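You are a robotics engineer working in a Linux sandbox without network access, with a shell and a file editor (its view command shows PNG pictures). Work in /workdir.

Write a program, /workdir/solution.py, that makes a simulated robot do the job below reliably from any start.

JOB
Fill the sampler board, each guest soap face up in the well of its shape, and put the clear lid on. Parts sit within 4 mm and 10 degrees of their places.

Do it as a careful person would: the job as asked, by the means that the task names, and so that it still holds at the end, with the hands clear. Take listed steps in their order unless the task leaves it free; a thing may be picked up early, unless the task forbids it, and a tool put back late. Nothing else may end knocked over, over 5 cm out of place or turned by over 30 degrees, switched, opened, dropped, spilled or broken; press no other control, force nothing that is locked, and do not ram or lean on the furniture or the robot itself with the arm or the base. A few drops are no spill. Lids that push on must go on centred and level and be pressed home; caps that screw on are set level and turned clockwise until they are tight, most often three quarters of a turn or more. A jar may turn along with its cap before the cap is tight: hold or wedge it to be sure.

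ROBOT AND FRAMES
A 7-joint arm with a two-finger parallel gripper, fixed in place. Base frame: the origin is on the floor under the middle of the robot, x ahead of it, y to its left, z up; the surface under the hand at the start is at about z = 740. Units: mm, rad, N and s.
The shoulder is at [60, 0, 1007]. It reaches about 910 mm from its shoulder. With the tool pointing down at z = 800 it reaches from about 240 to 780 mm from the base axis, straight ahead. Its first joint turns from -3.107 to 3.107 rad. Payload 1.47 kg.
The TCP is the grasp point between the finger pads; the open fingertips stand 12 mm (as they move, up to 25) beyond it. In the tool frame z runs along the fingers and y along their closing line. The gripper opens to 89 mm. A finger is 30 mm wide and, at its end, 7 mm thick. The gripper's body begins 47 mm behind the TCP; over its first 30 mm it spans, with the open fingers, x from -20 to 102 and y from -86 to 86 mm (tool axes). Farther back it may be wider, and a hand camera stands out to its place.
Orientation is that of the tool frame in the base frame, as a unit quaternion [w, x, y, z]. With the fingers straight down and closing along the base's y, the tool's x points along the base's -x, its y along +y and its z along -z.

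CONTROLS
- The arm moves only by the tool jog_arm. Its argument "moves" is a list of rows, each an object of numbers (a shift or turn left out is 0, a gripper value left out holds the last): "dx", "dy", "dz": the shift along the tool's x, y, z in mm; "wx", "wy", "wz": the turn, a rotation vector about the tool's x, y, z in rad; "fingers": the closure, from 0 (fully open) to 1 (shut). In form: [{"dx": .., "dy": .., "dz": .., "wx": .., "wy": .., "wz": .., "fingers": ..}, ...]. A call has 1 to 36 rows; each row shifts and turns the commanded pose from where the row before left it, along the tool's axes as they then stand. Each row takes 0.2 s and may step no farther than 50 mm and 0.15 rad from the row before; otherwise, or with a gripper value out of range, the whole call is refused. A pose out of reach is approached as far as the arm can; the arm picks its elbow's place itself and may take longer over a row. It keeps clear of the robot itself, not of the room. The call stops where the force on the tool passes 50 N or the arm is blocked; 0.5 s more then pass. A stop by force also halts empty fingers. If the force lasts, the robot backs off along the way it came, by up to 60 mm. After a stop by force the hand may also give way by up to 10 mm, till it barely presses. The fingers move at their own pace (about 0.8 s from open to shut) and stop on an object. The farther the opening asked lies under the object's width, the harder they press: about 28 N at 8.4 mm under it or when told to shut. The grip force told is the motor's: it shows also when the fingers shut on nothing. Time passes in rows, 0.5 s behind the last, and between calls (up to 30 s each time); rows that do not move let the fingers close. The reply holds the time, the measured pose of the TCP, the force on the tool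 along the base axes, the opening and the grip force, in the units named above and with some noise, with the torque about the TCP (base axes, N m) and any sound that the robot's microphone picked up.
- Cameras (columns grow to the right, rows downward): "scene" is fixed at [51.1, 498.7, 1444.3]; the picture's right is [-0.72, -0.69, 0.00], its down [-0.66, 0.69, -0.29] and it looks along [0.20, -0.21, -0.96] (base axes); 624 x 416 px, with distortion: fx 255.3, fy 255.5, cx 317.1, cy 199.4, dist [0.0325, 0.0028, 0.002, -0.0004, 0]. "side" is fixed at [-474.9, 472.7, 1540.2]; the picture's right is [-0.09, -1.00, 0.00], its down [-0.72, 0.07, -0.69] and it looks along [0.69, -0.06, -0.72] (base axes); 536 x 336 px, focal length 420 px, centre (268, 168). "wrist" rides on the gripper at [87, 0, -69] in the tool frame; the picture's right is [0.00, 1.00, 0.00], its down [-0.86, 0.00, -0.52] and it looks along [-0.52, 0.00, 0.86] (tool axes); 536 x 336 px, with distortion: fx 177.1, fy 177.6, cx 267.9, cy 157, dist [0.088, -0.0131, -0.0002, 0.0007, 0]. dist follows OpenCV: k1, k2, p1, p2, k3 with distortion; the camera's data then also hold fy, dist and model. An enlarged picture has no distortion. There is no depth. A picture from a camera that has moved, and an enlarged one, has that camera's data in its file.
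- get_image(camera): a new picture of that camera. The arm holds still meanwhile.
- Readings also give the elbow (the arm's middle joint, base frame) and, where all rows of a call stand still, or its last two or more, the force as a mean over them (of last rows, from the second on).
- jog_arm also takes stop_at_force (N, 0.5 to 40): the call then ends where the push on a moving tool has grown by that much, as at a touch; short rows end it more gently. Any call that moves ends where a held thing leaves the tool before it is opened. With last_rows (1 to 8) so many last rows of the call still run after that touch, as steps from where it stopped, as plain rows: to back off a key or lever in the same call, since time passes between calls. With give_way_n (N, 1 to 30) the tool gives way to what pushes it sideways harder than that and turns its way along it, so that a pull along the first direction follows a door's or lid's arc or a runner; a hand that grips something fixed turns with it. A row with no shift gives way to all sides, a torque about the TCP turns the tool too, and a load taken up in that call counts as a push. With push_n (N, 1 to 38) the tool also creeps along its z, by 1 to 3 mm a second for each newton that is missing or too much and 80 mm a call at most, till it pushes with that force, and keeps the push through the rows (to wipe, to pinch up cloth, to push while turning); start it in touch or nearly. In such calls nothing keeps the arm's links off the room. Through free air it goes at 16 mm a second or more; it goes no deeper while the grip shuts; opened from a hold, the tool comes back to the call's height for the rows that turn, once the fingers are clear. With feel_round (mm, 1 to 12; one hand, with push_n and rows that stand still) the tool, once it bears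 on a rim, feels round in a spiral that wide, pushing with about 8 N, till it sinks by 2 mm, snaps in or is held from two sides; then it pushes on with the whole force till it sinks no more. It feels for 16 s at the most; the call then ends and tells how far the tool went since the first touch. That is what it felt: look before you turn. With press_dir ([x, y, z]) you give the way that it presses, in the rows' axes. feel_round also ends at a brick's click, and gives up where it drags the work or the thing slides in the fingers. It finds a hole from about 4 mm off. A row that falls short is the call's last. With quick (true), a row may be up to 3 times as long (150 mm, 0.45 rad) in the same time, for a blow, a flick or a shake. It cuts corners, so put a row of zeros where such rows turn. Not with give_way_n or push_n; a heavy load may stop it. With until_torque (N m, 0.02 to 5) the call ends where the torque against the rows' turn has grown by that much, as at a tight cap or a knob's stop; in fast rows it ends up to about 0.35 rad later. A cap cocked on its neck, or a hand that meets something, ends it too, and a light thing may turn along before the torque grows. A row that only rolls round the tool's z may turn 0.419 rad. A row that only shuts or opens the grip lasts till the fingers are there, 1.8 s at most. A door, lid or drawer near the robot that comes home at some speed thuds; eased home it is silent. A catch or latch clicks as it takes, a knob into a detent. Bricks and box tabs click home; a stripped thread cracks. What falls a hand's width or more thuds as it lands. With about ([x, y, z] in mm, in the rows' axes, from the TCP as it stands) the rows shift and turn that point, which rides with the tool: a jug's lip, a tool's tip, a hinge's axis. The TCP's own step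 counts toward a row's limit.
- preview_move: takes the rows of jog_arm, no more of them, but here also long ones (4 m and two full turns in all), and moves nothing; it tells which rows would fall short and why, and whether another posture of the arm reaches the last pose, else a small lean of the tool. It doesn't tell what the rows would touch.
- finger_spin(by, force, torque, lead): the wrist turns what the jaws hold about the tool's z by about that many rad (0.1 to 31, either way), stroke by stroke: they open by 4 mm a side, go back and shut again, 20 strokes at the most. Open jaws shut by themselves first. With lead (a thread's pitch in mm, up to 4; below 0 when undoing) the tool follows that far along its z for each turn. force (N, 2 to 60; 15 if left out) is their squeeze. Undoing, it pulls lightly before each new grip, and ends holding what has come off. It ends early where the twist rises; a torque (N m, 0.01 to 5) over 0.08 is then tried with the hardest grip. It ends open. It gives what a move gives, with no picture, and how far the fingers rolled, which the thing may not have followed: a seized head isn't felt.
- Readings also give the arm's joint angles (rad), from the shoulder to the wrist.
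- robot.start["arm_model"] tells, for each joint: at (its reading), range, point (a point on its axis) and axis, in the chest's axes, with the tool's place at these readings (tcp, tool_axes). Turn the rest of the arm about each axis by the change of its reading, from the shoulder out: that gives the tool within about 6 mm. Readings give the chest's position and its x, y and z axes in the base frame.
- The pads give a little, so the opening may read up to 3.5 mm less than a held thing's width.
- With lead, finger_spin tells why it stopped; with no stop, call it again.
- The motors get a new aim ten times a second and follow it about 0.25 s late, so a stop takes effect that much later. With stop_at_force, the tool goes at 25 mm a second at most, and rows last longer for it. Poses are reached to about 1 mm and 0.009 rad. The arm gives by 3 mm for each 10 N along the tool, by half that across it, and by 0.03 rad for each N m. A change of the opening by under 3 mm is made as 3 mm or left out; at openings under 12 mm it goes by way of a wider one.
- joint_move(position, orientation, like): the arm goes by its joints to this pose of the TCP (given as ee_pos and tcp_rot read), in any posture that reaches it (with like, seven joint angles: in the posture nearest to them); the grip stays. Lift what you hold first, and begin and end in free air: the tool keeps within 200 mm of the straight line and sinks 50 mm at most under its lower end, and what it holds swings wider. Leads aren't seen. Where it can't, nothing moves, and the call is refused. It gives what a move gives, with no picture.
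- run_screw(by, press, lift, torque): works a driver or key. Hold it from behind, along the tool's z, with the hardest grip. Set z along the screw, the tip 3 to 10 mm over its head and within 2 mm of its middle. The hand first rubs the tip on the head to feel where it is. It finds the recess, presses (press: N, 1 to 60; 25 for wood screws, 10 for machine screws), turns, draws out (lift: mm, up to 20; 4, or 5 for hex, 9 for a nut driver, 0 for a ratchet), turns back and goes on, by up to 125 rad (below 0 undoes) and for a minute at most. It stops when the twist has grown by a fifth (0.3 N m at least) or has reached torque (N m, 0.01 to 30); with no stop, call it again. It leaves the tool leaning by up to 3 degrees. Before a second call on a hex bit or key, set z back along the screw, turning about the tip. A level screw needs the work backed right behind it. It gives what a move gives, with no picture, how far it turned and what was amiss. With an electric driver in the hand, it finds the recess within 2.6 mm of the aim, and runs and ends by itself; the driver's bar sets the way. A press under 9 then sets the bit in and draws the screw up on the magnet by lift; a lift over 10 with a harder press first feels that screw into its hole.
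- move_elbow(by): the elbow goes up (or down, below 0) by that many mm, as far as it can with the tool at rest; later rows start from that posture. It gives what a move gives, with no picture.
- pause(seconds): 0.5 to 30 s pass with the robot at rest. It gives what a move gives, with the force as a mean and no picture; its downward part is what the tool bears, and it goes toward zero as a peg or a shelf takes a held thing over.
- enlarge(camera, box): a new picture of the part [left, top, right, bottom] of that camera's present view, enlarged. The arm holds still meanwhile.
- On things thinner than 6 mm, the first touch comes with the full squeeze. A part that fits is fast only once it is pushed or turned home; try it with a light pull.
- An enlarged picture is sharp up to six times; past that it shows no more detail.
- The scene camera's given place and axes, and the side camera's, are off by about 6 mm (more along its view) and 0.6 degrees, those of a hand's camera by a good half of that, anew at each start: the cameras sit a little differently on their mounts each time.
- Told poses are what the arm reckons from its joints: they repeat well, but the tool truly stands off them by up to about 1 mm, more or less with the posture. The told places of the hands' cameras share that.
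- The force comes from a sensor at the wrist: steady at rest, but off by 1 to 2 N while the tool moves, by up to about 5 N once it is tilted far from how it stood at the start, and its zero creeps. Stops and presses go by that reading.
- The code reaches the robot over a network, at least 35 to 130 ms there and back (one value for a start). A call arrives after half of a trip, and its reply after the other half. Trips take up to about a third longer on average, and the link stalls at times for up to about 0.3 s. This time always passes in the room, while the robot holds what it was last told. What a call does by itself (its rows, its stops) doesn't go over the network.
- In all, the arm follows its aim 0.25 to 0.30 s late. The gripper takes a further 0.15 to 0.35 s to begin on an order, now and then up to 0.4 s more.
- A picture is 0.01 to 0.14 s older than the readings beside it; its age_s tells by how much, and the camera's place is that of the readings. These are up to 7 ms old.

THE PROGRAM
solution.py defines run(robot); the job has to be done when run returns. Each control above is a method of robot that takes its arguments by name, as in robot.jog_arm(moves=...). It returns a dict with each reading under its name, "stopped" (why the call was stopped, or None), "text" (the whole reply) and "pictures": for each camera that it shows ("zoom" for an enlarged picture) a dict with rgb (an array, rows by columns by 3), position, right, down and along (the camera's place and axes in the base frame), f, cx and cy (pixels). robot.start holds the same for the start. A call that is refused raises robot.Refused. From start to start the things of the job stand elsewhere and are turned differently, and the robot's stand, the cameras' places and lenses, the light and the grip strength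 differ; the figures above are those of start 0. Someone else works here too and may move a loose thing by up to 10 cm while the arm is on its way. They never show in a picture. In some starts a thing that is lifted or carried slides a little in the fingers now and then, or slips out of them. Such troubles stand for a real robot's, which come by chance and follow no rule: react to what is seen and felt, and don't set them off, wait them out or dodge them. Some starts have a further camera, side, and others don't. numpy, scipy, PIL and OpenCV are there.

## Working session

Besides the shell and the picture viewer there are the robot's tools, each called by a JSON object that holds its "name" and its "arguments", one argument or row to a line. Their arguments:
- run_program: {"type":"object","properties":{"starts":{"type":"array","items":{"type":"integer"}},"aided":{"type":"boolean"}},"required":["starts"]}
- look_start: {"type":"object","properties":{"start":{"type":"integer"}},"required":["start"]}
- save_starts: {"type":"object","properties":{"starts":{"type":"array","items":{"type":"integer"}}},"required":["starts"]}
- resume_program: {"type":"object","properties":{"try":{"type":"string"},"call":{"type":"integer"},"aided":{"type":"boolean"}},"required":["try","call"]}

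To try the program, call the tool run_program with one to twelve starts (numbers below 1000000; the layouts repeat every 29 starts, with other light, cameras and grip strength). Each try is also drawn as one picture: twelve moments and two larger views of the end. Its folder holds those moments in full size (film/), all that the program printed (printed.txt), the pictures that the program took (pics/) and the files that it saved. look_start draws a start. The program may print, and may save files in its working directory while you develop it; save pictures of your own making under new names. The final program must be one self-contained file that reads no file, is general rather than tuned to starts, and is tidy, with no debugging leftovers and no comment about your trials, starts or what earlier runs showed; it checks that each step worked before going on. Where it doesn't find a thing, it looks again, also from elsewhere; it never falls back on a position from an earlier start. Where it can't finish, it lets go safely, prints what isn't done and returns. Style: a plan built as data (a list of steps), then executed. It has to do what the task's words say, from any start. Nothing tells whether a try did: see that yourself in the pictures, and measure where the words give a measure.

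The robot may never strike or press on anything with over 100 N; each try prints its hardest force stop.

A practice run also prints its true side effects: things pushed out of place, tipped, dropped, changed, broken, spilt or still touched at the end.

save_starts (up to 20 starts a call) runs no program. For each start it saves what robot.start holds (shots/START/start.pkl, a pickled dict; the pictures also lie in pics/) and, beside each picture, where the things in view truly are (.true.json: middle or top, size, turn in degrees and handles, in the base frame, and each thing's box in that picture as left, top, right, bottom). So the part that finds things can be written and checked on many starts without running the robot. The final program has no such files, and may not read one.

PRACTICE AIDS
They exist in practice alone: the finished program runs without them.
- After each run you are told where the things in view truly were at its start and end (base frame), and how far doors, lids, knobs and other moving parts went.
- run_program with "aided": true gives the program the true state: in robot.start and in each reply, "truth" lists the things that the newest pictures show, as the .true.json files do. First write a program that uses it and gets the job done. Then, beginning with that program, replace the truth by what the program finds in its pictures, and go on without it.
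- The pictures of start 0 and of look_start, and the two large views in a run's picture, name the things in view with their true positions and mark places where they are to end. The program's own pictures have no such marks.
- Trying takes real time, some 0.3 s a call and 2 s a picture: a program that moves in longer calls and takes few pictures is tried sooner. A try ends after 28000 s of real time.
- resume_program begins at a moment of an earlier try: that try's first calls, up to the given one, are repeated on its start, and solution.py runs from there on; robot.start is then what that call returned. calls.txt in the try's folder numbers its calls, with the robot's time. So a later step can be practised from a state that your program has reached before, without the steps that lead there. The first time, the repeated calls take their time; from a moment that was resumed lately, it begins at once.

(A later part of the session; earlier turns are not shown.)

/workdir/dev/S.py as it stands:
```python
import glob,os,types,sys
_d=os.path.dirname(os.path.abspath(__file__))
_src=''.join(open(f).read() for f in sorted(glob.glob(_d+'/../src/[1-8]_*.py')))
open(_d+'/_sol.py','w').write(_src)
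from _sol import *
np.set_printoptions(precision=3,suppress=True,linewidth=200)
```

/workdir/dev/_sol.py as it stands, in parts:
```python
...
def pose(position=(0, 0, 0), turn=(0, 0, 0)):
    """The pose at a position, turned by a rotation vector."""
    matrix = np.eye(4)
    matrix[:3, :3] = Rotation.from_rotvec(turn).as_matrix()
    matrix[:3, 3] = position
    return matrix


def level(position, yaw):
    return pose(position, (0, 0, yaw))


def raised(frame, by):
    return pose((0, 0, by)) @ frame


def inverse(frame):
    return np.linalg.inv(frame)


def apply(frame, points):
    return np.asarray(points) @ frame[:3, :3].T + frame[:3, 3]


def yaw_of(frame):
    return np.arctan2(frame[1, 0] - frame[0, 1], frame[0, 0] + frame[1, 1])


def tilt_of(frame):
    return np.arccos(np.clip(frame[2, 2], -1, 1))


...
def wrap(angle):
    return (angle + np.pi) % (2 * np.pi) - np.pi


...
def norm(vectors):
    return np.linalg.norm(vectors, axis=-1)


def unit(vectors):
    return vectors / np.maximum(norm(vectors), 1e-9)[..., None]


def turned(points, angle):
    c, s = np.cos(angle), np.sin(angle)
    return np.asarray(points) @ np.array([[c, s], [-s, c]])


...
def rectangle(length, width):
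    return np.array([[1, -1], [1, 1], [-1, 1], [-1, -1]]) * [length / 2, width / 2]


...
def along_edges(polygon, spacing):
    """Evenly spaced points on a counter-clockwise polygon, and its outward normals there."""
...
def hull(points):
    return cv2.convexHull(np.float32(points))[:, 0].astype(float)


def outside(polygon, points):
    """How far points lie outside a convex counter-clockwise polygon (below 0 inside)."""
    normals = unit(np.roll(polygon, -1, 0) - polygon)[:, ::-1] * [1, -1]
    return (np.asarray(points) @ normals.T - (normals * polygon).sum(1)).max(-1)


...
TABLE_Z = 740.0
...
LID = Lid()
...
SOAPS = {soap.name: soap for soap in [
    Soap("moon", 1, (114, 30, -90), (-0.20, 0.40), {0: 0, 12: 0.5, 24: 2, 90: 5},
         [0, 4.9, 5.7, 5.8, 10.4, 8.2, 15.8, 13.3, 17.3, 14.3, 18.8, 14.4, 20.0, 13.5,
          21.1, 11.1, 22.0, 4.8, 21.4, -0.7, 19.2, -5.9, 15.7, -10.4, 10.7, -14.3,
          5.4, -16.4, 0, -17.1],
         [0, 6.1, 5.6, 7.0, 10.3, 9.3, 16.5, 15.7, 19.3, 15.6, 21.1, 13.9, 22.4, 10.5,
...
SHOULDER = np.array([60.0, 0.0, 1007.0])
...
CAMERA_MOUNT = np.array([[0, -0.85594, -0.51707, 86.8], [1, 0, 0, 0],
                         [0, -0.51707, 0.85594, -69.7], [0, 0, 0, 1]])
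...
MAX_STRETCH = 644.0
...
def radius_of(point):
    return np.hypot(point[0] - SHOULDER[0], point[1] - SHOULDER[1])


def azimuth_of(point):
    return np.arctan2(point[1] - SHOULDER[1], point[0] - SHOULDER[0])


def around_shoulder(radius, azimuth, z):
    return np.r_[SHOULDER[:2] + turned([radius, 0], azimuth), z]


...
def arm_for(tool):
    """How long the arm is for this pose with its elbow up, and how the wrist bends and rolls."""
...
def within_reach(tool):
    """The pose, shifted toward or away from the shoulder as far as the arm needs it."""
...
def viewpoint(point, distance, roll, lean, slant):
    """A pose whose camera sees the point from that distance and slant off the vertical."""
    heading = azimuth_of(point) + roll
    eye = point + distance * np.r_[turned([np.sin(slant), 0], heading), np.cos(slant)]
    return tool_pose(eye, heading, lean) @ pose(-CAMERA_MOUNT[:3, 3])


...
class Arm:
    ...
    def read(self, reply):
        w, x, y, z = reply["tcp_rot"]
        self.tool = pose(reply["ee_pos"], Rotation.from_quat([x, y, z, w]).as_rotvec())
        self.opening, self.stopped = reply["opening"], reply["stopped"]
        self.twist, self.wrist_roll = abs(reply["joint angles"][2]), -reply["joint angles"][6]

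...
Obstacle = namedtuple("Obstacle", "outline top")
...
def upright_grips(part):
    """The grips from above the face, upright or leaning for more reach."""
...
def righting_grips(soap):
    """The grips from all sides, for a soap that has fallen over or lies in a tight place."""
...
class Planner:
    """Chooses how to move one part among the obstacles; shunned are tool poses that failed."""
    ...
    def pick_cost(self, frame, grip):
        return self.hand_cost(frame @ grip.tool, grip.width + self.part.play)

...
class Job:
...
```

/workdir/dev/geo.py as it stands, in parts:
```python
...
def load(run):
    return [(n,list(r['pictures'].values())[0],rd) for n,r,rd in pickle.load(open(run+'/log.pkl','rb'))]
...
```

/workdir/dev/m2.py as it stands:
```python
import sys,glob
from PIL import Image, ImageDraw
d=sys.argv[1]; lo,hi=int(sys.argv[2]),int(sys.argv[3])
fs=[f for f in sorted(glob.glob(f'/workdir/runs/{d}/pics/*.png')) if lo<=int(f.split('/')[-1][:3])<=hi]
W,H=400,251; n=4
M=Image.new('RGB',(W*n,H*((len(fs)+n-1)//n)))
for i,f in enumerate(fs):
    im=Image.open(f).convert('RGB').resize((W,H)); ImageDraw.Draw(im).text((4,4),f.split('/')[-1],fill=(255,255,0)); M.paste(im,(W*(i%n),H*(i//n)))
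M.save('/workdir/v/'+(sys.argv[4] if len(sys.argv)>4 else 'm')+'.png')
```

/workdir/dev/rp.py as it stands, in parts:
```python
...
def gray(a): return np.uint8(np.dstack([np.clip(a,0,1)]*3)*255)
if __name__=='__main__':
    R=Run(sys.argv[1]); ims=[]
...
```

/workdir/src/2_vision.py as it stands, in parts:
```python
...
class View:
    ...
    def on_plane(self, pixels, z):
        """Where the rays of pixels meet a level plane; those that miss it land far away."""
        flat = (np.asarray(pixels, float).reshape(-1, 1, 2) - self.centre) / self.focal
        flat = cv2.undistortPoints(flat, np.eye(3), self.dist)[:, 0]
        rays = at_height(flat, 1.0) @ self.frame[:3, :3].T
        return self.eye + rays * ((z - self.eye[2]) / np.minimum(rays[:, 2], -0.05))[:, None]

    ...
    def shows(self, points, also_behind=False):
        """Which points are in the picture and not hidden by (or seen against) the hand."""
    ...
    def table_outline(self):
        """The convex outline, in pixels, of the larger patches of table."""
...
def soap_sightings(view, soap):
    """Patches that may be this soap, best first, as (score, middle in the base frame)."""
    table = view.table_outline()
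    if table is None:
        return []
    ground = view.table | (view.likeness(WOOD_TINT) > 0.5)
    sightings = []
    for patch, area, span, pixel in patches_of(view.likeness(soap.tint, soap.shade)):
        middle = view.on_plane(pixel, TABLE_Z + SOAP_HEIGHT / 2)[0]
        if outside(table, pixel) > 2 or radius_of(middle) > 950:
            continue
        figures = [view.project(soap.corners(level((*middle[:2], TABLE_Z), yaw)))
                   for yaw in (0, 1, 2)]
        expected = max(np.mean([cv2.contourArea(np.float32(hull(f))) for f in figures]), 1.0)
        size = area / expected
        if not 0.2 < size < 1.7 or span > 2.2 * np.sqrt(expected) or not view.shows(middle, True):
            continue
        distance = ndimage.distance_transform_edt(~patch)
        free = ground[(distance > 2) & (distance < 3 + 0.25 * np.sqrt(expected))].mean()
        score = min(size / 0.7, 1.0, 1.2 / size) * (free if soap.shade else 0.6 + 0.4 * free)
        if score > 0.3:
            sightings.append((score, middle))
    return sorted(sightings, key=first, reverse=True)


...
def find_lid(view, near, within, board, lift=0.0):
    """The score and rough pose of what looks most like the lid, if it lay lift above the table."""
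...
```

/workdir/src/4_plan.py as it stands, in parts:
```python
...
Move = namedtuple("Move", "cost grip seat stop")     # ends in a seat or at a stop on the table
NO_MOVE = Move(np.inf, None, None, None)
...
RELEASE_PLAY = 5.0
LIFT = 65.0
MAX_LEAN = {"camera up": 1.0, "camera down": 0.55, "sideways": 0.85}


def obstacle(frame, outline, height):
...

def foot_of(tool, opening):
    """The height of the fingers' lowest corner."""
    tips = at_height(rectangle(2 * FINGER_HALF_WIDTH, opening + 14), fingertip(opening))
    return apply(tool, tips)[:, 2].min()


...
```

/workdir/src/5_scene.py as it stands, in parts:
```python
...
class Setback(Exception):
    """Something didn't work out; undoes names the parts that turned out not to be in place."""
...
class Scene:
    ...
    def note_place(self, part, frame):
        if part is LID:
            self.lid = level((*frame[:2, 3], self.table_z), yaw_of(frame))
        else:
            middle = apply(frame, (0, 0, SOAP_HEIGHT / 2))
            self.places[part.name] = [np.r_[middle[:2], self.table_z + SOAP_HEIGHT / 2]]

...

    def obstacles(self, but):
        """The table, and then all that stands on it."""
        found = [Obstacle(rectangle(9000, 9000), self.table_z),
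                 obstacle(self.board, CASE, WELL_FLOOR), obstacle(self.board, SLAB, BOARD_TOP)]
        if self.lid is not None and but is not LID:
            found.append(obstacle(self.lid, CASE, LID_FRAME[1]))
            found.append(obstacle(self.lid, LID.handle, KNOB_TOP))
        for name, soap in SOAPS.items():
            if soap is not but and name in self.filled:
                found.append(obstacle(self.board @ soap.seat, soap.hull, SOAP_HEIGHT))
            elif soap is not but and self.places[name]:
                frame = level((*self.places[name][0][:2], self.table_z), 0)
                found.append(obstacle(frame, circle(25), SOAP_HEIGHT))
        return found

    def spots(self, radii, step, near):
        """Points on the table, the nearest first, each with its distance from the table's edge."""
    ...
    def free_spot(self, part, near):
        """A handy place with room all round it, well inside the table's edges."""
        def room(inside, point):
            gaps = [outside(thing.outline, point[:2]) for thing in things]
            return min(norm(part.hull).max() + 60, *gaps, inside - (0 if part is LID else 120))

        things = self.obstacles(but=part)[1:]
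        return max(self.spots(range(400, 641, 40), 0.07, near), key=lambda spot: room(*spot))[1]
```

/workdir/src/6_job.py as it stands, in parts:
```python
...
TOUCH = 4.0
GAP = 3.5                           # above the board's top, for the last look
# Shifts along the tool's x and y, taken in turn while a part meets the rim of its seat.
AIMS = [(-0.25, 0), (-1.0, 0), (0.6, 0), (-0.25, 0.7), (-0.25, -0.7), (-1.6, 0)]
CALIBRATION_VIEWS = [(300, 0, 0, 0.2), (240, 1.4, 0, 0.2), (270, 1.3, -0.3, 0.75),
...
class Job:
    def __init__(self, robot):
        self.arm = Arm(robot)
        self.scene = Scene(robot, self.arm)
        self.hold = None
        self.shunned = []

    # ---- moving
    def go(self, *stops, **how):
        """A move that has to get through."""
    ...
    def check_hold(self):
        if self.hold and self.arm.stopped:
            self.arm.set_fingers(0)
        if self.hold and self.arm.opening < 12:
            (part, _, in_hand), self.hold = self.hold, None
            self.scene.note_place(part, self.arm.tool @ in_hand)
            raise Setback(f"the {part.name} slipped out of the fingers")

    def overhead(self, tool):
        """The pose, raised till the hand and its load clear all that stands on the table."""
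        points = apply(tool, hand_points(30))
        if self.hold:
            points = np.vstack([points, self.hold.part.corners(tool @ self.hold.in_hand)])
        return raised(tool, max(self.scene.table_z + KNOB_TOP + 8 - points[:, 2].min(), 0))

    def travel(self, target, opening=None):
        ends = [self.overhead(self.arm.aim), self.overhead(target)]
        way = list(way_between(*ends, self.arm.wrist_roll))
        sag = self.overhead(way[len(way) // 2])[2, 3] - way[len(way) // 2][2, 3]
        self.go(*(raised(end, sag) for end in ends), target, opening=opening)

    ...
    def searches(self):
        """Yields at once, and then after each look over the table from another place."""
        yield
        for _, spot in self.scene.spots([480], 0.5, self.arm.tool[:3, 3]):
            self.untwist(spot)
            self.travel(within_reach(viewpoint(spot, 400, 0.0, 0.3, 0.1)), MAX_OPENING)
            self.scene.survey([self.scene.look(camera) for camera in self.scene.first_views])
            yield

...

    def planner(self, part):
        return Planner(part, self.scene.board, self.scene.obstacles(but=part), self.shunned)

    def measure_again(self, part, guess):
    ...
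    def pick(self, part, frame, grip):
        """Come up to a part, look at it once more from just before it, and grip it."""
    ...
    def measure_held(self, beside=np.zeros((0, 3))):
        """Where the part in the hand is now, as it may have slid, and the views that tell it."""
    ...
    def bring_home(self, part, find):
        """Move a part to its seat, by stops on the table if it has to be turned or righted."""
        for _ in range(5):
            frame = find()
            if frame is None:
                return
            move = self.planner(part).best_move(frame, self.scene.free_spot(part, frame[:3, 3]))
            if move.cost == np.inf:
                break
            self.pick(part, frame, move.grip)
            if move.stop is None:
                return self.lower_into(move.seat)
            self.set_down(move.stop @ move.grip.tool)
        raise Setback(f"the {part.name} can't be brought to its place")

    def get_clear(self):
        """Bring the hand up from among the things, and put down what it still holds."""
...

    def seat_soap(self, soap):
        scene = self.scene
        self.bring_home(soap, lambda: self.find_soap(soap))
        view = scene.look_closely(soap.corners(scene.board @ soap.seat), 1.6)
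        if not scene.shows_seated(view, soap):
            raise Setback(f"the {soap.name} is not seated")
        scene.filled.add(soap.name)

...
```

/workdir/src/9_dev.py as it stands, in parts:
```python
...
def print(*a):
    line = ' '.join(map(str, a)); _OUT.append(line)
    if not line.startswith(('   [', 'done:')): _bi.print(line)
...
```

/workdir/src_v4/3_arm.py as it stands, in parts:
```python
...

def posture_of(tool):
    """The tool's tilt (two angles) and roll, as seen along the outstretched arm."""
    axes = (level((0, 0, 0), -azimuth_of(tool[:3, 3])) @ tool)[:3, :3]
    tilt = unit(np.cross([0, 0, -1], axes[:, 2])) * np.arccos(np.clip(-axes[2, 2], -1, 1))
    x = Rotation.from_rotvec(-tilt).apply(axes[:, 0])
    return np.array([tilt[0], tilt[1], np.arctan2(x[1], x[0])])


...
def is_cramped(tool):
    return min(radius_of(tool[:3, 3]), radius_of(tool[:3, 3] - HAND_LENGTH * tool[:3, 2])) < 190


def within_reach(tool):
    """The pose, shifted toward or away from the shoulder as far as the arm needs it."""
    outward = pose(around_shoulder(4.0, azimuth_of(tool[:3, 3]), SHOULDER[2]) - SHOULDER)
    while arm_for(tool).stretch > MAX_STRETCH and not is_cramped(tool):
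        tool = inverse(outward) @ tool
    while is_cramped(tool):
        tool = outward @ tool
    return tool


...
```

```bash
cd /workdir && cmp solution.py runs/021_start5021/solution.py && echo same; awk '{c=($4=="jog_arm")?"j":($4=="enlarge")?"E":($4=="get_image")?"G":"M"; printf "%s",c} END{print ""}' runs/021_start5021/calls.txt; sed -n 44,70p runs/021_start5021/calls.txt; python3 dev/m2.py 021_start5021 58 90 m1
```

```text
same
jGjMjEjEjEjEjEjGEjEjjEjEGjEjjjjEjGEjEjjEjEGjEjjjjEjGEjEjjjGjGEjjjGEjjjGEjEjjEjEGjEjjjjEjGEjEjjEjEGjEjjjjEjGEjEjjEjEGjEjjjjEjGEjEjjEjEGjEjjjEjGEjEjjEjEGjEjjjjEjGEjEjjEjEGjEjjjjEjGEjEjjEjEGjEjjjEjGEjjjGEjjjGEjjjGEjjjGEjjjGEjj
44 70.5 s jog_arm
45 70.6 s enlarge
46 73.6 s jog_arm
47 75.0 s jog_arm
48 76.8 s jog_arm
49 79.0 s jog_arm
50 79.0 s enlarge
51 82.3 s jog_arm
52 82.4 s get_image
53 83.0 s enlarge
54 86.7 s jog_arm
55 86.7 s enlarge
56 88.4 s jog_arm
57 89.6 s jog_arm
58 92.2 s jog_arm
59 92.3 s get_image
60 94.6 s jog_arm
61 94.6 s get_image
62 95.2 s enlarge
63 99.8 s jog_arm
64 101.0 s jog_arm
65 102.5 s jog_arm
66 102.6 s get_image
67 103.1 s enlarge
68 107.3 s jog_arm
69 108.2 s jog_arm
70 110.3 s jog_arm
```

View /workdir/v/m1.png

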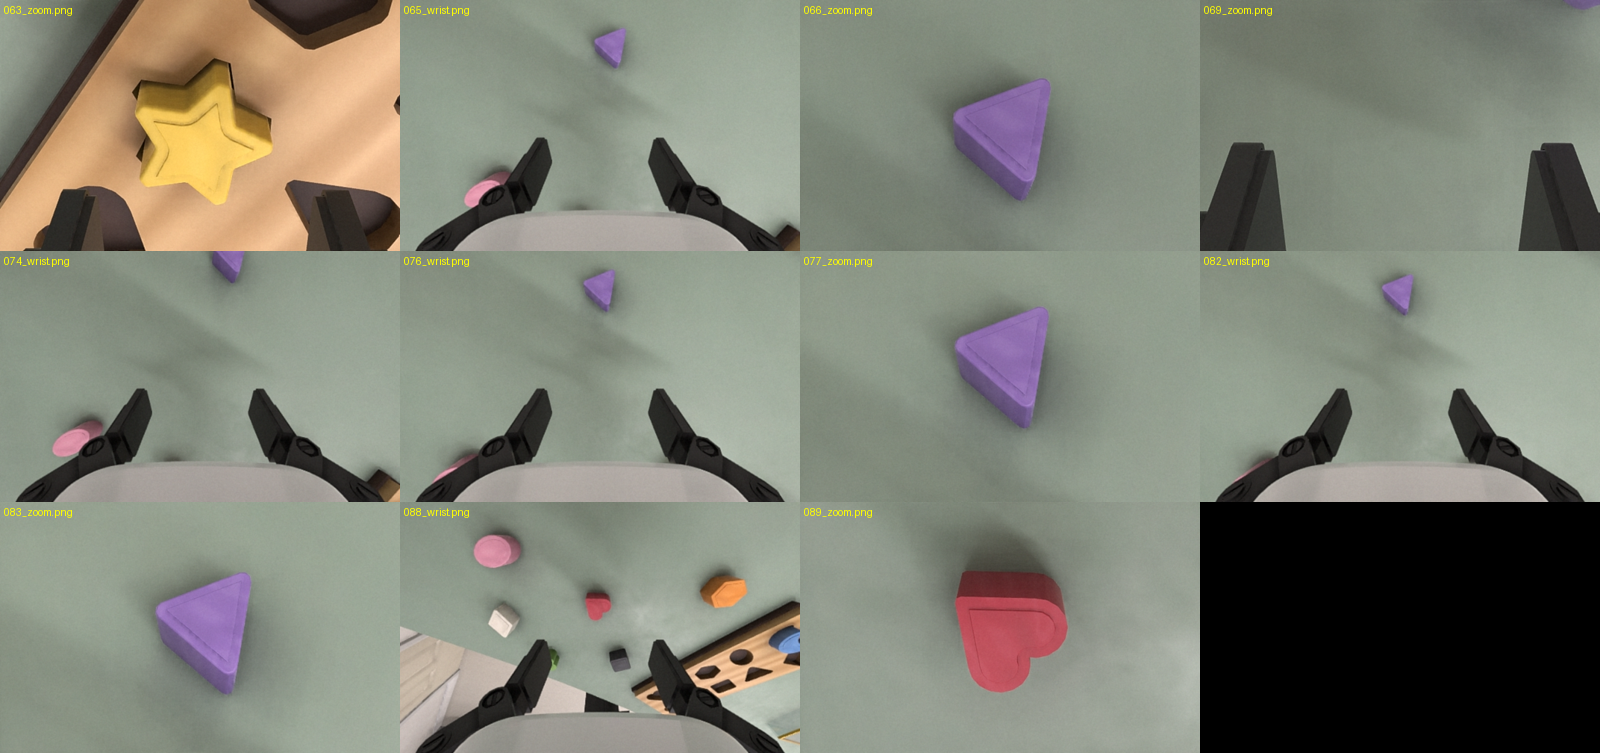

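View /workdir/runs/021_start5021/film.png

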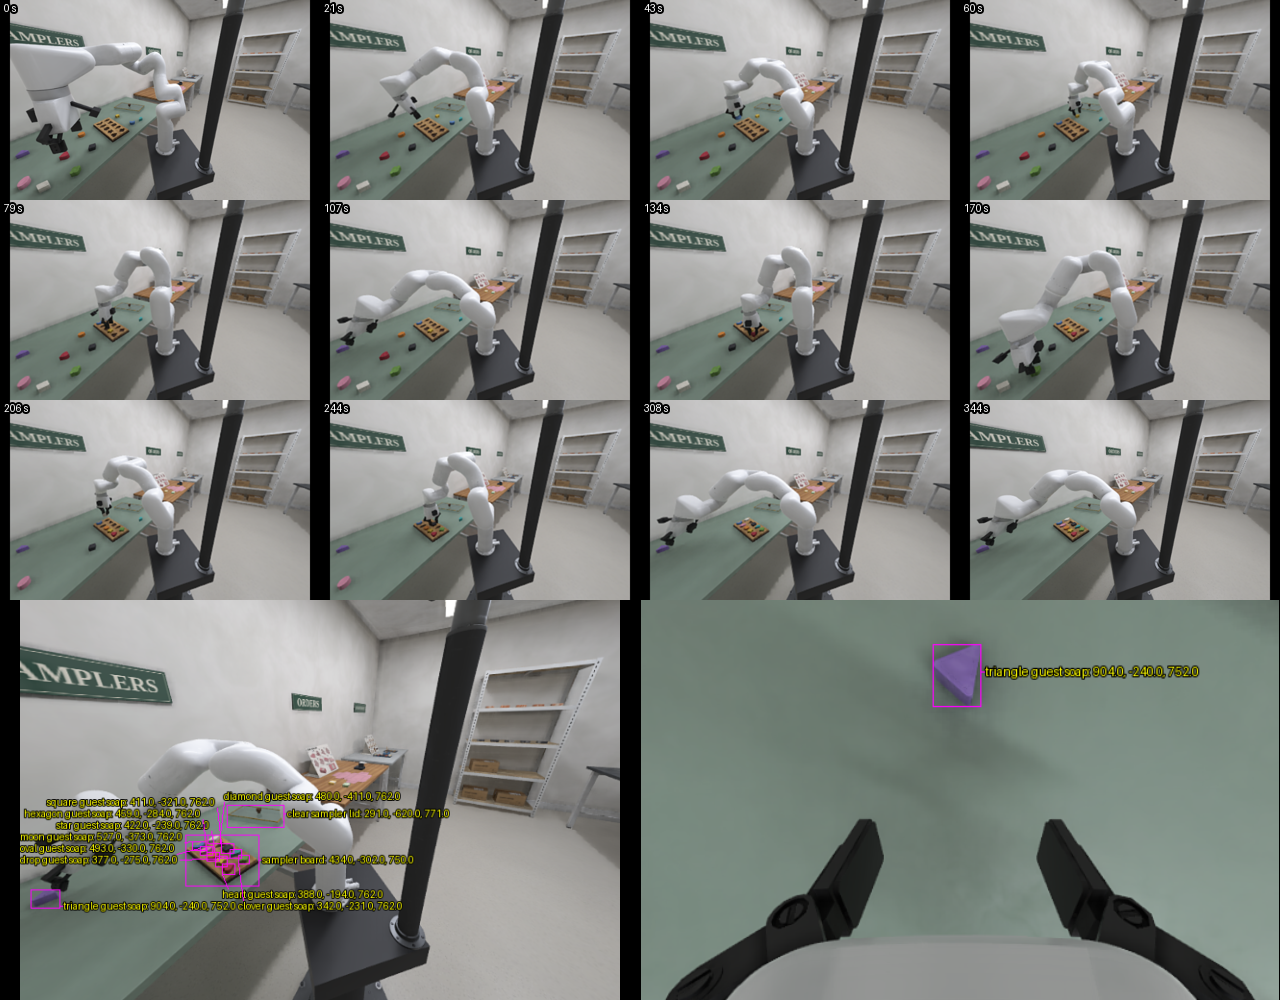

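```bash
cd /workdir && cp -r src src_v5 && ls shots | tr '\n' ' '; ls shots/0 shots/0/pics; python3 - <<'EOF'
import pickle,json,glob,numpy as np
s=pickle.load(open('shots/0/start.pkl','rb'))
print(json.dumps(s['arm_model'])[:1800])
f=glob.glob('shots/0/pics/*.true.json')[0]; print(open(f).read()[:700])
EOF
```

```text
0 1 10 11 12 13 14 15 16 17 18 19 2 20 21 22 23 24 25 26 27 28 3 4 5 6 7 8 9 shots/0:
pics
start.pkl

shots/0/pics:
000_scene.json
000_scene.png
000_scene.true.json
000_side.json
000_side.png
000_side.true.json
000_wrist.json
000_wrist.png
000_wrist.true.json
{"at": [0.8114, 0.03997, 0.00838, 1.77535, -0.00017, 1.32593, -2.32199], "range": [[-3.05433, 3.05433], [-2.02458, 2.05949], [-3.05433, 3.05433], [-0.05236, 3.15905], [-3.05433, 3.05433], [-1.65806, 3.10669], [-3.05433, 3.05433]], "point": [[60.0, 0.0, 0.0], [60.0, 0.0, 0.0], [68.1, 8.5, 292.8], [103.9, 46.8, 290.7], [343.5, 303.4, 282.9], [343.5, 303.4, 282.9], [395.3, 359.0, 186.0]], "axis": [[0.0, 0.0, 1.0], [-0.7253, 0.6885, 0.0], [0.0275, 0.029, 0.9992], [-0.7309, 0.6825, 0.0003], [0.6621, 0.7092, -0.2421], [-0.731, 0.6824, 0.0001], [0.0001, 0.0003, -1.0]], "slides": [false, false, false, false, false, false, false], "tcp": [395.3, 359.1, 36.2], "tool_axes": [[-1.0, -0.0001, -0.0001], [-0.0001, 1.0, 0.0003], [0.0001, 0.0003, -1.0]]}
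{"time_s": 0.0, "things": [{"name": "sampler board", "centre": [345.0, 416.0, 750.0], "size": [306.0, 136.0, 21.0], "yaw": -45.0, "tilt": 0, "foot_top_z": [740.0, 761.0], "box": [216, -28, 405, 148]}, {"name": "heart guest soap", "centre": [235.0, 333.0, 752.0], "size": [40.0, 37.0, 24.0], "yaw": 29.0, "tilt": 0, "foot_top_z": [740.0, 764.0], "box": [238, -23, 265, 3]}, {"name": "star guest soap", "centre": [576.0, 300.0, 752.0], "size": [41.0, 39.0, 24.0], "yaw": -42.0, "tilt": 0, "foot_top_z": [740.0, 764.0], "box": [235, 164, 251, 183]}, {"name": "hexagon guest soap", "centre": [1.0, 579.0, 752.0], "size": [36.0, 41.0, 24.0], "yaw": 60.0, "tilt": 0, "foot_top_z": [740.0, 764.0]}, {"name":
```

```bash
cd /workdir && cat dev/t_plan.py; cat src/9z_stress.py | head -120
```

```text
from S import *
import json,sys,time
class Sc(Scene):
    def __init__(s): pass
for i in (range(29) if len(sys.argv)<2 else map(int,sys.argv[1:])):
    t0=time.time()
    T={t['name'].split()[0]:t for t in json.load(open(f'../shots/{i}/pics/000_scene.true.json'))['things']}
    F={n:level((*t['centre'][:2],740),np.radians(t['yaw']-(90 if n=='moon' else 0))) for n,t in T.items()}
    if len(F)<12: print(i,'missing',set(SOAPS)-set(F)); continue
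    import pickle
    class R: pass
    r=R(); r.start=pickle.load(open(f'../shots/{i}/start.pkl','rb'))
    j=Job(r); sc=j.scene
    for v in sc.first_views.values():
        o=v.table_outline()
        if o is not None:
            c=v.on_plane(o,TABLE_Z)[:,:2]; sc.table=hull(np.vstack([sc.table,c[norm(c)<1500]]))
    sc.board=F['sampler']; sc.lid=F['clear']; F['lid']=sc.lid
    for n in SOAPS: sc.note_place(SOAPS[n],F[n])
    o=[]
    for n,p in [*SOAPS.items(),('lid',LID)]:
        t1=time.time()
        P=j.planner(p); m=P.best_move(F[n],sc.free_spot(p,F[n][:3,3]))
        if m.cost>4 or m.stop is not None:
            o.append('%s r%.0f/%.0f %.1f%s tilt %.2f %.0fs;'%(n,radius_of(F[n][:3,3]),radius_of((sc.board@p.seat)[:3,3]),m.cost,'' if m.stop is None else ' DETOUR(direct %.1f)'%P.transfer(F[n]).cost,np.pi-tilt_of(m.grip.tool) if m.grip else -1,time.time()-t1))
        if p is not LID: sc.filled.add(n)
    print(i,*o,'%.1fs'%(time.time()-t0),flush=True)


# ======== STRESS ========
_RNG = np.random.default_rng(); _JOB = []; _DROPS = Counter()
_init0 = Job.__init__
def _init(self, robot):
    _init0(self, robot); _JOB.append(self)
Job.__init__ = _init
_move1 = Arm.move
def _stress_move(self, *stops, **how):
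    j = _JOB[0]; caller = _sys._getframe(2).f_code.co_name
    if j.hold and caller == 'travel' and not how.get('touch'):
        part = j.hold.part
        chance = _LID_CHANCE if part is LID else _SOAP_CHANCE
        rows = self.rows_along(stops, 40.0)
        if _DROPS[part.name] < (1 + (_RNG.random() < 0.2)) and len(rows) > 3 and _RNG.random() < chance:
            _DROPS[part.name] += 1
            k = min(len(rows), 34, int(len(rows) * _RNG.uniform(*(_LID_WHERE if part is LID else _SOAP_WHERE))) + 1)
            rows = rows[:k] + [{"dx": 0.0}] * 2
            rows[max(k - 2, 0)]["fingers"] = closure(self.opening + 8)
            print('   [%d] STRESS: dropping the %s at row %d' % (_N[0], part.name, k))
            self.read(self.robot.jog_arm(moves=rows))
            self.aim = self.tool; self.stopped = 'the held thing left the tool (injected)'
            return False
    return _move1(self, *stops, **how)
Arm.move = _stress_move
_SOAP_CHANCE, _LID_CHANCE, _SOAP_WHERE, _LID_WHERE = 0.5, 1.0, (0.5, 1.1), (0.3, 1.1)
_OTHER = 0.12
_find_soap0 = Job.find_soap
def _find_soap(self, soap):
    if _RNG.random() < _OTHER * 0.6:
        print('   [%d] STRESS: forgetting the %s' % (_N[0], soap.name)); self.scene.places[soap.name] = []
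    return _find_soap0(self, soap)
Job.find_soap = _find_soap
_find_lid0 = Job.find_lid
def _find_lid(self):
    if _RNG.random() < 0.3:
        print('   [%d] STRESS: forgetting the lid' % _N[0]); self.scene.lid = None
    return _find_lid0(self)
Job.find_lid = _find_lid
_lower0 = Job.lower_into
def _lower(self, seat):
    r = _RNG.random(); k = 2.5 if self.hold.part is LID else 1
    if r < _OTHER * k:
        a = _RNG.uniform(0, 6.3); d = _RNG.uniform(20, 100); y = _RNG.uniform(-.5, .5)
        print('   [%d] STRESS: board belief off by %.0f mm, %.2f rad' % (_N[0], d, y))
        self.scene.board = nudged(self.scene.board, np.array([d * np.cos(a), d * np.sin(a), 0, 0, 0, y]))
    elif r < 1.7 * _OTHER * k:
        print('   [%d] STRESS: pretending a bad hold' % _N[0])
        self.travel(self.overhead(self.scene.board @ seat @ inverse(self.hold.in_hand)))
        raise Setback('pretended')
    return _lower0(self, seat)
Job.lower_into = _lower
_scene0 = Scene.__init__
def _scene(self, robot, arm):
    _scene0(self, robot, arm)
    if _RNG.random() < 0.6:
        print('STRESS: no side camera'); self.first_views.pop('side', None)
Scene.__init__ = _scene
_SOAP_CHANCE, _LID_CHANCE = 0.35, 0.5
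```

```bash
cd /workdir/dev && cat S.py; cat > t_reach.py <<'EOF'
from S import *
import json,glob
rs=[]
for i in range(29):
    T={}
    for f in glob.glob(f'../shots/{i}/pics/*.true.json'):
        for t in json.load(open(f))['things']: T[t['name'].split()[0]]=t
    rs+=[(round(radius_of(t['centre'])),i,n) for n,t in T.items()]
rs.sort(reverse=True); print(len(rs),rs[:30])
print('lid',[r for r in rs if r[2]=='clear'][:5],'board',[r for r in rs if r[2]=='sampler'][:5])
board=level((500,-300,740),0.3); table=[Obstacle(rectangle(9000,9000),740.)]
for p in [*SOAPS.values(),LID]:
    P=Planner(p,board,table,[]); out=[]
    grips=upright_grips(p)+(righting_grips(p) if p is not LID else [])
    for yaw in np.linspace(0,2*np.pi/(p.order if p is not LID else 2),6,endpoint=False):
        lo,hi=760,940
        while hi-lo>4:
            r=(lo+hi)/2; F=level((60+r,0,740),yaw)
            ok=any(P.pick_cost(F,g)<np.inf for g in grips if tilt_of(F@g.tool)>2.0)
            lo,hi=(r,hi) if ok else (lo,r)
        out.append(int(lo))
    print(p.name,out,flush=True)
EOF
time python3 t_reach.py
```

```text
import glob,os,types,sys
_d=os.path.dirname(os.path.abspath(__file__))
_src=''.join(open(f).read() for f in sorted(glob.glob(_d+'/../src/[1-8]_*.py')))
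open(_d+'/_sol.py','w').write(_src)
from _sol import *
np.set_printoptions(precision=3,suppress=True,linewidth=200)
348 [(852, 1, 'diamond'), (851, 20, 'oval'), (845, 28, 'oval'), (832, 4, 'triangle'), (826, 17, 'triangle'), (814, 1, 'square'), (803, 24, 'square'), (801, 27, 'square'), (797, 19, 'oval'), (793, 2, 'heart'), (788, 19, 'diamond'), (786, 25, 'diamond'), (779, 18, 'square'), (778, 3, 'oval'), (767, 3, 'clover'), (761, 19, 'square'), (760, 5, 'moon'), (760, 1, 'oval'), (757, 7, 'oval'), (756, 21, 'hexagon'), (753, 27, 'hexagon'), (752, 5, 'diamond'), (748, 11, 'diamond'), (745, 26, 'heart'), (744, 6, 'diamond'), (739, 18, 'diamond'), (737, 21, 'square'), (737, 12, 'heart'), (737, 8, 'oval'), (736, 23, 'oval')]
lid [(695, 9, 'clear'), (693, 26, 'clear'), (662, 4, 'clear'), (641, 11, 'clear'), (612, 17, 'clear')] board [(716, 11, 'sampler'), (672, 26, 'sampler'), (645, 21, 'sampler'), (585, 7, 'sampler'), (575, 18, 'sampler')]
moon [872, 880, 880, 872, 872, 872]
star [872, 878, 878, 872, 878, 878]
triangle [872, 883, 883, 872, 880, 880]
heart [872, 878, 878, 872, 869, 869]
hexagon [869, 880, 869, 872, 869, 880]
clover [872, 872, 872, 872, 872, 872]
diamond [872, 875, 872, 872, 872, 875]
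square [872, 872, 872, 872, 872, 872]
drop [872, 866, 866, 872, 878, 878]
oval [872, 872, 878, 878, 878, 872]
lid [883, 883, 883, 883, 883, 883]
real	1m4.022s
user	1m4.055s
sys	0m0.084s
```

```bash
cd /workdir/dev && cat > t_far.py <<'EOF'
from S import *
import json,glob,pickle
class R: pass
def load(i):
    r=R(); r.start=pickle.load(open(f'../shots/{i}/start.pkl','rb')); j=Job(r); sc=j.scene
    for v in sc.first_views.values():
        o=v.table_outline()
        if o is not None:
            c=v.on_plane(o,TABLE_Z)[:,:2]; sc.table=hull(np.vstack([sc.table,c[norm(c)<1500]]))
    T={}
    for f in glob.glob(f'../shots/{i}/pics/*.true.json'):
        for t in json.load(open(f))['things']: T[t['name'].split()[0]]=t
    return j,T
if __name__=='__main__':
  for i in (1,20,28,4,17,24,27,19,2,25):
    j,T=load(i); sc=j.scene
    for n,t in T.items():
        c=np.array(t['centre']); r=radius_of(c)
        if r>780:
            far=around_shoulder(r+100,azimuth_of(c),752)
            print(i,n,round(r),'inside table %.0f, after 100 outward %.0f'%(-outside(sc.table,c[:2]),-outside(sc.table,far[:2])),'seen by',[k for k,v in sc.first_views.items() if k!='wrist' and v.shows(far)])
  lens=sc.first_views['wrist']
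  def span(tool):
    cam=tool@CAMERA_MOUNT
    pts=np.array([(60+r,0,752) for r in range(200,1400,5)],float)
    v=lens; ok=v.shows(apply(v.frame@inverse(cam),pts),True); rr=pts[ok,0]-60
    return rr.min(),rr.max()
  for r in (600,700,750,800,850,900,950):
    p=np.array([60.+r,0,752]); o=[]
    t=viewpoint(p,200,0,0,0.45); o.append(('near ok' if arm_for(t).stretch<=MAX_STRETCH+24 else 'far',span(within_reach(t))))
    for lean in (0.5,0.65,0.75,0.85):
        t=within_reach(viewpoint(p,200,0,lean,-0.45)); o.append((lean,span(t),'bend %.2f cam r %.0f'%(arm_for(t).bend,radius_of((t@CAMERA_MOUNT)[:3,3]))))
    print(r,*o)
  for lean in (0.3,0.55,0.75):
    t=within_reach(viewpoint(np.array([540.,0,740]),400,0,lean,0.1)); print('search',lean,span(t),arm_for(t))
EOF
python3 t_far.py 2>&1 | sed 's/np.float64//g'
```

```text
1 square 814 inside table 246, after 100 outward 161 seen by ['side']
1 diamond 852 inside table 283, after 100 outward 218 seen by ['side']
20 oval 851 inside table 216, after 100 outward 131 seen by ['scene', 'side']
28 oval 845 inside table 260, after 100 outward 180 seen by []
4 triangle 832 inside table 245, after 100 outward 161 seen by ['scene', 'side']
17 triangle 826 inside table 183, after 100 outward 106 seen by ['scene']
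24 square 803 inside table 248, after 100 outward 179 seen by ['scene', 'side']
27 square 801 inside table 172, after 100 outward 82 seen by ['scene', 'side']
19 oval 797 inside table 312, after 100 outward 241 seen by ['scene', 'side']
19 diamond 788 inside table 287, after 100 outward 201 seen by ['scene', 'side']
2 heart 793 inside table 170, after 100 outward 89 seen by ['scene', 'side']
25 diamond 786 inside table 243, after 100 outward 167 seen by ['scene']
600 ('near ok', ((335.0), (710.0))) (0.5, ((390.0), (645.0)), 'bend 0.10 cam r 513') (0.65, ((430.0), (695.0)), 'bend 0.38 cam r 513') (0.75, ((450.0), (735.0)), 'bend 0.10 cam r 513') (0.85, ((470.0), (785.0)), 'bend 0.25 cam r 513')
700 ('near ok', ((435.0), (810.0))) (0.5, ((490.0), (745.0)), 'bend 0.03 cam r 613') (0.65, ((530.0), (795.0)), 'bend 0.23 cam r 613') (0.75, ((550.0), (835.0)), 'bend 0.39 cam r 613') (0.85, ((570.0), (885.0)), 'bend 0.11 cam r 613')
750 ('far', ((445.0), (820.0))) (0.5, ((540.0), (795.0)), 'bend 0.11 cam r 663') (0.65, ((580.0), (845.0)), 'bend 0.14 cam r 663') (0.75, ((600.0), (885.0)), 'bend 0.30 cam r 663') (0.85, ((620.0), (935.0)), 'bend 0.01 cam r 663')
800 ('far', ((440.0), (820.0))) (0.5, ((590.0), (845.0)), 'bend 0.20 cam r 713') (0.65, ((630.0), (895.0)), 'bend 0.04 cam r 713') (0.75, ((650.0), (935.0)), 'bend 0.19 cam r 713') (0.85, ((670.0), (985.0)), 'bend 0.34 cam r 713')
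850 ('far', ((445.0), (820.0))) (0.5, ((640.0), (895.0)), 'bend 0.31 cam r 763') (0.65, ((680.0), (945.0)), 'bend 0.07 cam r 763') (0.75, ((700.0), (985.0)), 'bend 0.08 cam r 763') (0.85, ((720.0), (1035.0)), 'bend 0.22 cam r 763')
900 ('far', ((440.0), (820.0))) (0.5, ((690.0), (945.0)), 'bend 0.44 cam r 813') (0.65, ((730.0), (995.0)), 'bend 0.21 cam r 813') (0.75, ((750.0), (1035.0)), 'bend 0.06 cam r 813') (0.85, ((770.0), (1085.0)), 'bend 0.07 cam r 813')
950 ('far', ((445.0), (820.0))) (0.5, ((740.0), (995.0)), 'bend 0.66 cam r 863') (0.65, ((780.0), (1045.0)), 'bend 0.41 cam r 863') (0.75, ((800.0), (1085.0)), 'bend 0.26 cam r 863') (0.85, ((820.0), (1135.0)), 'bend 0.13 cam r 863')
search 0.3 ((200.0), (700.0)) Reach(stretch=(401.1253736678085), bend=(0.9241717646352309), roll=(-8.099489699552498e-17))
search 0.55 ((285.0), (840.0)) Reach(stretch=(349.33881869248216), bend=(0.5189312193555072), roll=(-9.91716242453064e-17))
search 0.75 ((380.0), (995.0)) Reach(stretch=(317.57553615051273), bend=(0.17102623681624896), roll=(7.087210907894317e-17))
```

```bash
cd /workdir && python3 - <<'EOF'
import re
def sub(f,a,b):
    s=open('src/'+f).read(); assert s.count(a)==1,(f,a,s.count(a)); open('src/'+f,'w').write(s.replace(a,b))
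sub('2_vision.py',"radius_of(middle) > 950","radius_of(middle) > 1000")

sub('4_plan.py','''LIFT = 65.0
''','''LIFT = 65.0
UNDER_LID = rectangle(230, 60)     # within it a soap has room under the lid
RAKE_WAY = 110.0
''')
sub('4_plan.py','''def foot_of(tool, opening):''','''def gap_between(outline, other):
    """The distance between two convex outlines; below 0 where they overlap."""
    return min(outside(one, along_edges(two, 5.0)[0]).min()
               for one, two in ((outline, other), (other, outline)))


def inward(point, by):
    """The level shift that brings a point so much nearer to the shoulder."""
    return pose(by * unit((SHOULDER - point) * [1, 1, 0]))


def foot_of(tool, opening):''')
s=open('src/4_plan.py').read().rstrip('\n')
s+='''

    def raking(self, frame, point, table):
        """The best way to a stop with the lid over a point, from where it can be pulled inward."""
        pull, moves = inward(point, RAKE_WAY), []
        picks = [(grip.cost + self.pick_cost(frame, grip), grip) for grip in upright_grips(LID)]
        for yaw in azimuth_of(point) + np.arange(12) * np.pi / 6:
            corners = turned(UNDER_LID, yaw)
            stop = level(point - (*corners[(corners @ pull[:2, 3]).argmin()], 0), yaw)
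            swept = hull(np.vstack([LID.corners(stop), LID.corners(pull @ stop)])[:, :2])
            if all(gap_between(swept, thing.outline) > 10 for thing in self.obstacles[1:]):
                overhang = max(outside(table, swept).max() + 30, 0) / 5
                moves += [Move(cost + overhang + self.pick_cost(stop, grip), grip, None, stop)
                          for cost, grip in picks if cost < np.inf]
        return min(moves, key=first, default=NO_MOVE)
'''
open('src/4_plan.py','w').write(s)

sub('5_scene.py','''    def obstacles(self, but):
        """The table, and then all that stands on it."""''','''    def obstacles(self, *but):
        """The table, and then all that stands on it but those parts."""''')
sub('5_scene.py',"self.lid is not None and but is not LID:","self.lid is not None and LID not in but:")
sub('5_scene.py',"if soap is not but and name in self.filled:","if soap not in but and name in self.filled:")
sub('5_scene.py',"elif soap is not but and self.places[name]:","elif soap not in but and self.places[name]:")
sub('5_scene.py',"self.obstacles(but=part)[1:]","self.obstacles(part)[1:]")

sub('6_job.py','''GAP = 3.5                           # above the board's top, for the last look
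''','''GAP = 3.5                           # above the board's top, for the last look
FAR, TOO_FAR = 700.0, 865.0         # from the shoulder: few grips reach a soap, and no good one
''')
sub('6_job.py','''        self.shunned = []
''','''        self.shunned, self.too_far = [], set()
''')
sub('6_job.py',"self.scene.spots([480], 0.5, self.arm.tool[:3, 3]):","self.scene.spots([520, 800], 0.5, self.arm.tool[:3, 3]):")
sub('6_job.py',"viewpoint(spot, 400, 0.0, 0.3, 0.1)","viewpoint(spot, 400, 0.0, 0.42, -0.1)")
sub('6_job.py','''    def planner(self, part):
        return Planner(part, self.scene.board, self.scene.obstacles(but=part), self.shunned)
''','''    def planner(self, part, *along):
        return Planner(part, self.scene.board, self.scene.obstacles(part, *along), self.shunned)
''')
sub('6_job.py','''            if move.cost == np.inf:
                break
            self.pick(part, frame, move.grip)
''','''            limit = TOO_FAR if move.cost < np.inf else FAR
            if part is not LID and radius_of(frame[:3, 3]) > limit:
                self.rake_in(part)
                continue
            if move.cost == np.inf:
                break
            self.pick(part, frame, move.grip)
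''')
sub('6_job.py','''    def seat_soap(self, soap):''','''    def rake_in(self, soap):
        """Pull a soap that is out of reach nearer under the lid, once the others are seated."""
        scene = self.scene
        self.too_far.add(soap.name)
        if SOAPS.keys() - scene.filled - self.too_far:
            raise Setback(f"the {soap.name} is out of reach for now")
        point = np.r_[scene.places[soap.name][0][:2], scene.table_z]
        lid, pull = self.find_lid(), inward(point, RAKE_WAY)
        move = NO_MOVE if lid is None else self.planner(LID, soap).raking(lid, point, scene.table)
        if move.cost == np.inf:
            raise Setback(f"the {soap.name} is out of reach")
        self.pick(LID, lid, move.grip)
        self.travel(self.overhead(pull @ move.stop @ move.grip.tool))
        self.measure_held()
        tool = raised(move.stop, GAP) @ inverse(self.hold.in_hand)
        self.go(self.overhead(tool), step=5, touch=2 * TOUCH)
        self.arm.move(tool, step=4, touch=TOUCH)
        self.check_hold()
        self.go(pull @ self.arm.aim, inward(point, RAKE_WAY - 8) @ self.arm.aim,
                step=5, touch=2 * TOUCH)
        scene.note_place(soap, pull @ level(point, 0))
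        self.get_clear()

    def seat_soap(self, soap):''')
sub('3_arm.py','''    outward = pose(around_shoulder(4.0, azimuth_of(tool[:3, 3]), SHOULDER[2]) - SHOULDER)
    while arm_for(tool).stretch > MAX_STRETCH and not is_cramped(tool):
        tool = inverse(outward) @ tool
    while is_cramped(tool):
        tool = outward @ tool
''','''    step = inward(tool[:3, 3], 4.0)
    while arm_for(tool).stretch > MAX_STRETCH and not is_cramped(tool):
        tool = step @ tool
    while is_cramped(tool):
        tool = inverse(step) @ tool
''')
fn='''def inward(point, by):
    """The level shift that brings a point so much nearer to the shoulder."""
    return pose(by * unit((SHOULDER - point) * [1, 1, 0]))


'''
sub('4_plan.py',fn,'')
sub('3_arm.py','def posture_of(tool):',fn+'def posture_of(tool):')
EOF
head -c 200 src/5_scene.py | cat -A | head -4; tail -c 100 src/4_plan.py | cat -A | tail -2; tail -c 100 src_v5/4_plan.py | cat -A | tail -3
cd dev && cat > t_rake.py <<'EOF'
from t_far import *
import time
rng=np.random.default_rng(0)
for i in range(29):
    j,T=load(i); sc=j.scene
    F={n:level((*t['centre'][:2],740),np.radians(t['yaw'])) for n,t in T.items()}
    sc.board=F['sampler']; sc.lid=F['clear']
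    for n in SOAPS:
        c=F[n][:3,3]; r=radius_of(c)
        if r<765: continue
        sc.filled=set(SOAPS)-{n}; o=[]
        for rr in np.unique([868,min(r+100,900),r+100]):
            if rr<868: continue
            p=around_shoulder(rr,azimuth_of(c),740); sc.note_place(SOAPS[n],level(p,0)); t=time.time()
            m=j.planner(LID,SOAPS[n]).raking(sc.lid,p,sc.table)
            if m.grip is None: o.append('%d NONE'%rr); continue
            tool=m.stop@m.grip.tool; pt=inward(p,RAKE_WAY)@tool
            o.append('%d: cost %.1f lean %.2f yaw %.0f bend %.2f/%.2f/%.2f %.0fs;'%(rr,m.cost,np.pi-tilt_of(tool),np.degrees(wrap(yaw_of(m.stop)-azimuth_of(p))),arm_for(sc.lid@m.grip.tool).bend,arm_for(tool).bend,arm_for(pt).bend,time.time()-t))
        print(i,n,round(r),*o,flush=True)
EOF
python3 t_rake.py
```

```text
$
$
# ---------------------------------------------------------------- what is where$
$
    for cost, grip in picks if cost < np.inf]$
        return min(moves, key=first, default=NO_MOVE)$
_grips(self.part)), key=first)$
        return detour if detour.cost + 2.5 < direct.cost else direct$
1 diamond 852 868: cost 3.3 lean 0.23 yaw 150 bend 0.52/0.96/0.62 0s; 900: cost 5.4 lean 0.38 yaw 150 bend 0.43/0.81/0.49 0s; 952: cost 9.2 lean 0.53 yaw 0 bend 0.85/0.59/0.21 0s;
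1 square 814 868: cost 5.2 lean 0.38 yaw 120 bend 0.43/0.70/0.38 0s; 900: cost 7.5 lean 0.45 yaw 120 bend 0.42/0.69/0.32 0s; 913: cost 8.6 lean 0.53 yaw 120 bend 0.43/0.58/0.22 0s;
2 heart 793 868: cost 3.6 lean 0.23 yaw 30 bend 0.74/0.96/0.62 1s; 892: cost 5.0 lean 0.30 yaw 30 bend 0.53/0.82/0.48 1s;
3 clover 767 868: cost 4.1 lean 0.37 yaw -120 bend 0.62/0.80/0.46 0s;
3 oval 778 868: cost 3.6 lean 0.23 yaw -30 bend 0.88/0.96/0.62 0s; 877: cost 4.3 lean 0.30 yaw -30 bend 0.90/0.85/0.54 0s;
4 triangle 832 868: cost 3.1 lean 0.23 yaw -150 bend 0.64/0.96/0.62 0s; 900: cost 5.2 lean 0.38 yaw -150 bend 0.42/0.81/0.49 0s; 932: cost 7.1 lean 0.45 yaw -180 bend 0.49/0.66/0.30 0s;
17 triangle 826 868: cost 7.4 lean 0.23 yaw 180 bend 0.60/0.88/0.56 0s; 900: cost 6.0 lean 0.37 yaw 180 bend 0.46/0.68/0.36 0s; 925: cost 7.2 lean 0.45 yaw 150 bend 0.77/0.63/0.29 0s;
18 square 779 868: cost 3.6 lean 0.23 yaw -150 bend 0.65/0.96/0.62 1s; 879: cost 4.3 lean 0.30 yaw -150 bend 0.69/0.86/0.54 1s;
19 diamond 788 868 NONE 888 NONE
19 oval 797 868: cost 6.1 lean 0.23 yaw -30 bend 0.70/0.96/0.62 0s; 897: cost 5.2 lean 0.37 yaw -30 bend 0.74/0.80/0.48 0s;
20 oval 851 868: cost 3.3 lean 0.23 yaw 30 bend 0.52/0.96/0.62 0s; 900: cost 5.3 lean 0.37 yaw 30 bend 0.44/0.81/0.49 1s; 951: cost 9.8 lean 0.53 yaw -30 bend 0.47/0.59/0.21 0s;
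24 square 803 868: cost 3.4 lean 0.23 yaw -30 bend 0.54/0.96/0.62 1s; 900: cost 5.2 lean 0.37 yaw -30 bend 0.53/0.81/0.49 1s; 902: cost 5.5 lean 0.37 yaw -30 bend 0.53/0.83/0.49 1s;
25 diamond 786 868: cost 3.6 lean 0.23 yaw 150 bend 0.66/0.96/0.62 0s; 886: cost 4.7 lean 0.30 yaw 150 bend 0.70/0.89/0.55 0s;
27 square 801 868: cost 3.5 lean 0.23 yaw -30 bend 0.45/0.96/0.62 0s; 900: cost 5.3 lean 0.37 yaw 30 bend 0.68/0.81/0.49 1s; 900: cost 5.5 lean 0.37 yaw 30 bend 0.68/0.82/0.49 1s;
28 oval 845 868: cost 3.4 lean 0.23 yaw -30 bend 0.50/0.96/0.62 0s; 900: cost 5.3 lean 0.38 yaw -30 bend 0.50/0.81/0.49 0s; 944: cost 8.7 lean 0.52 yaw 150 bend 0.92/0.55/0.19 0s;
```

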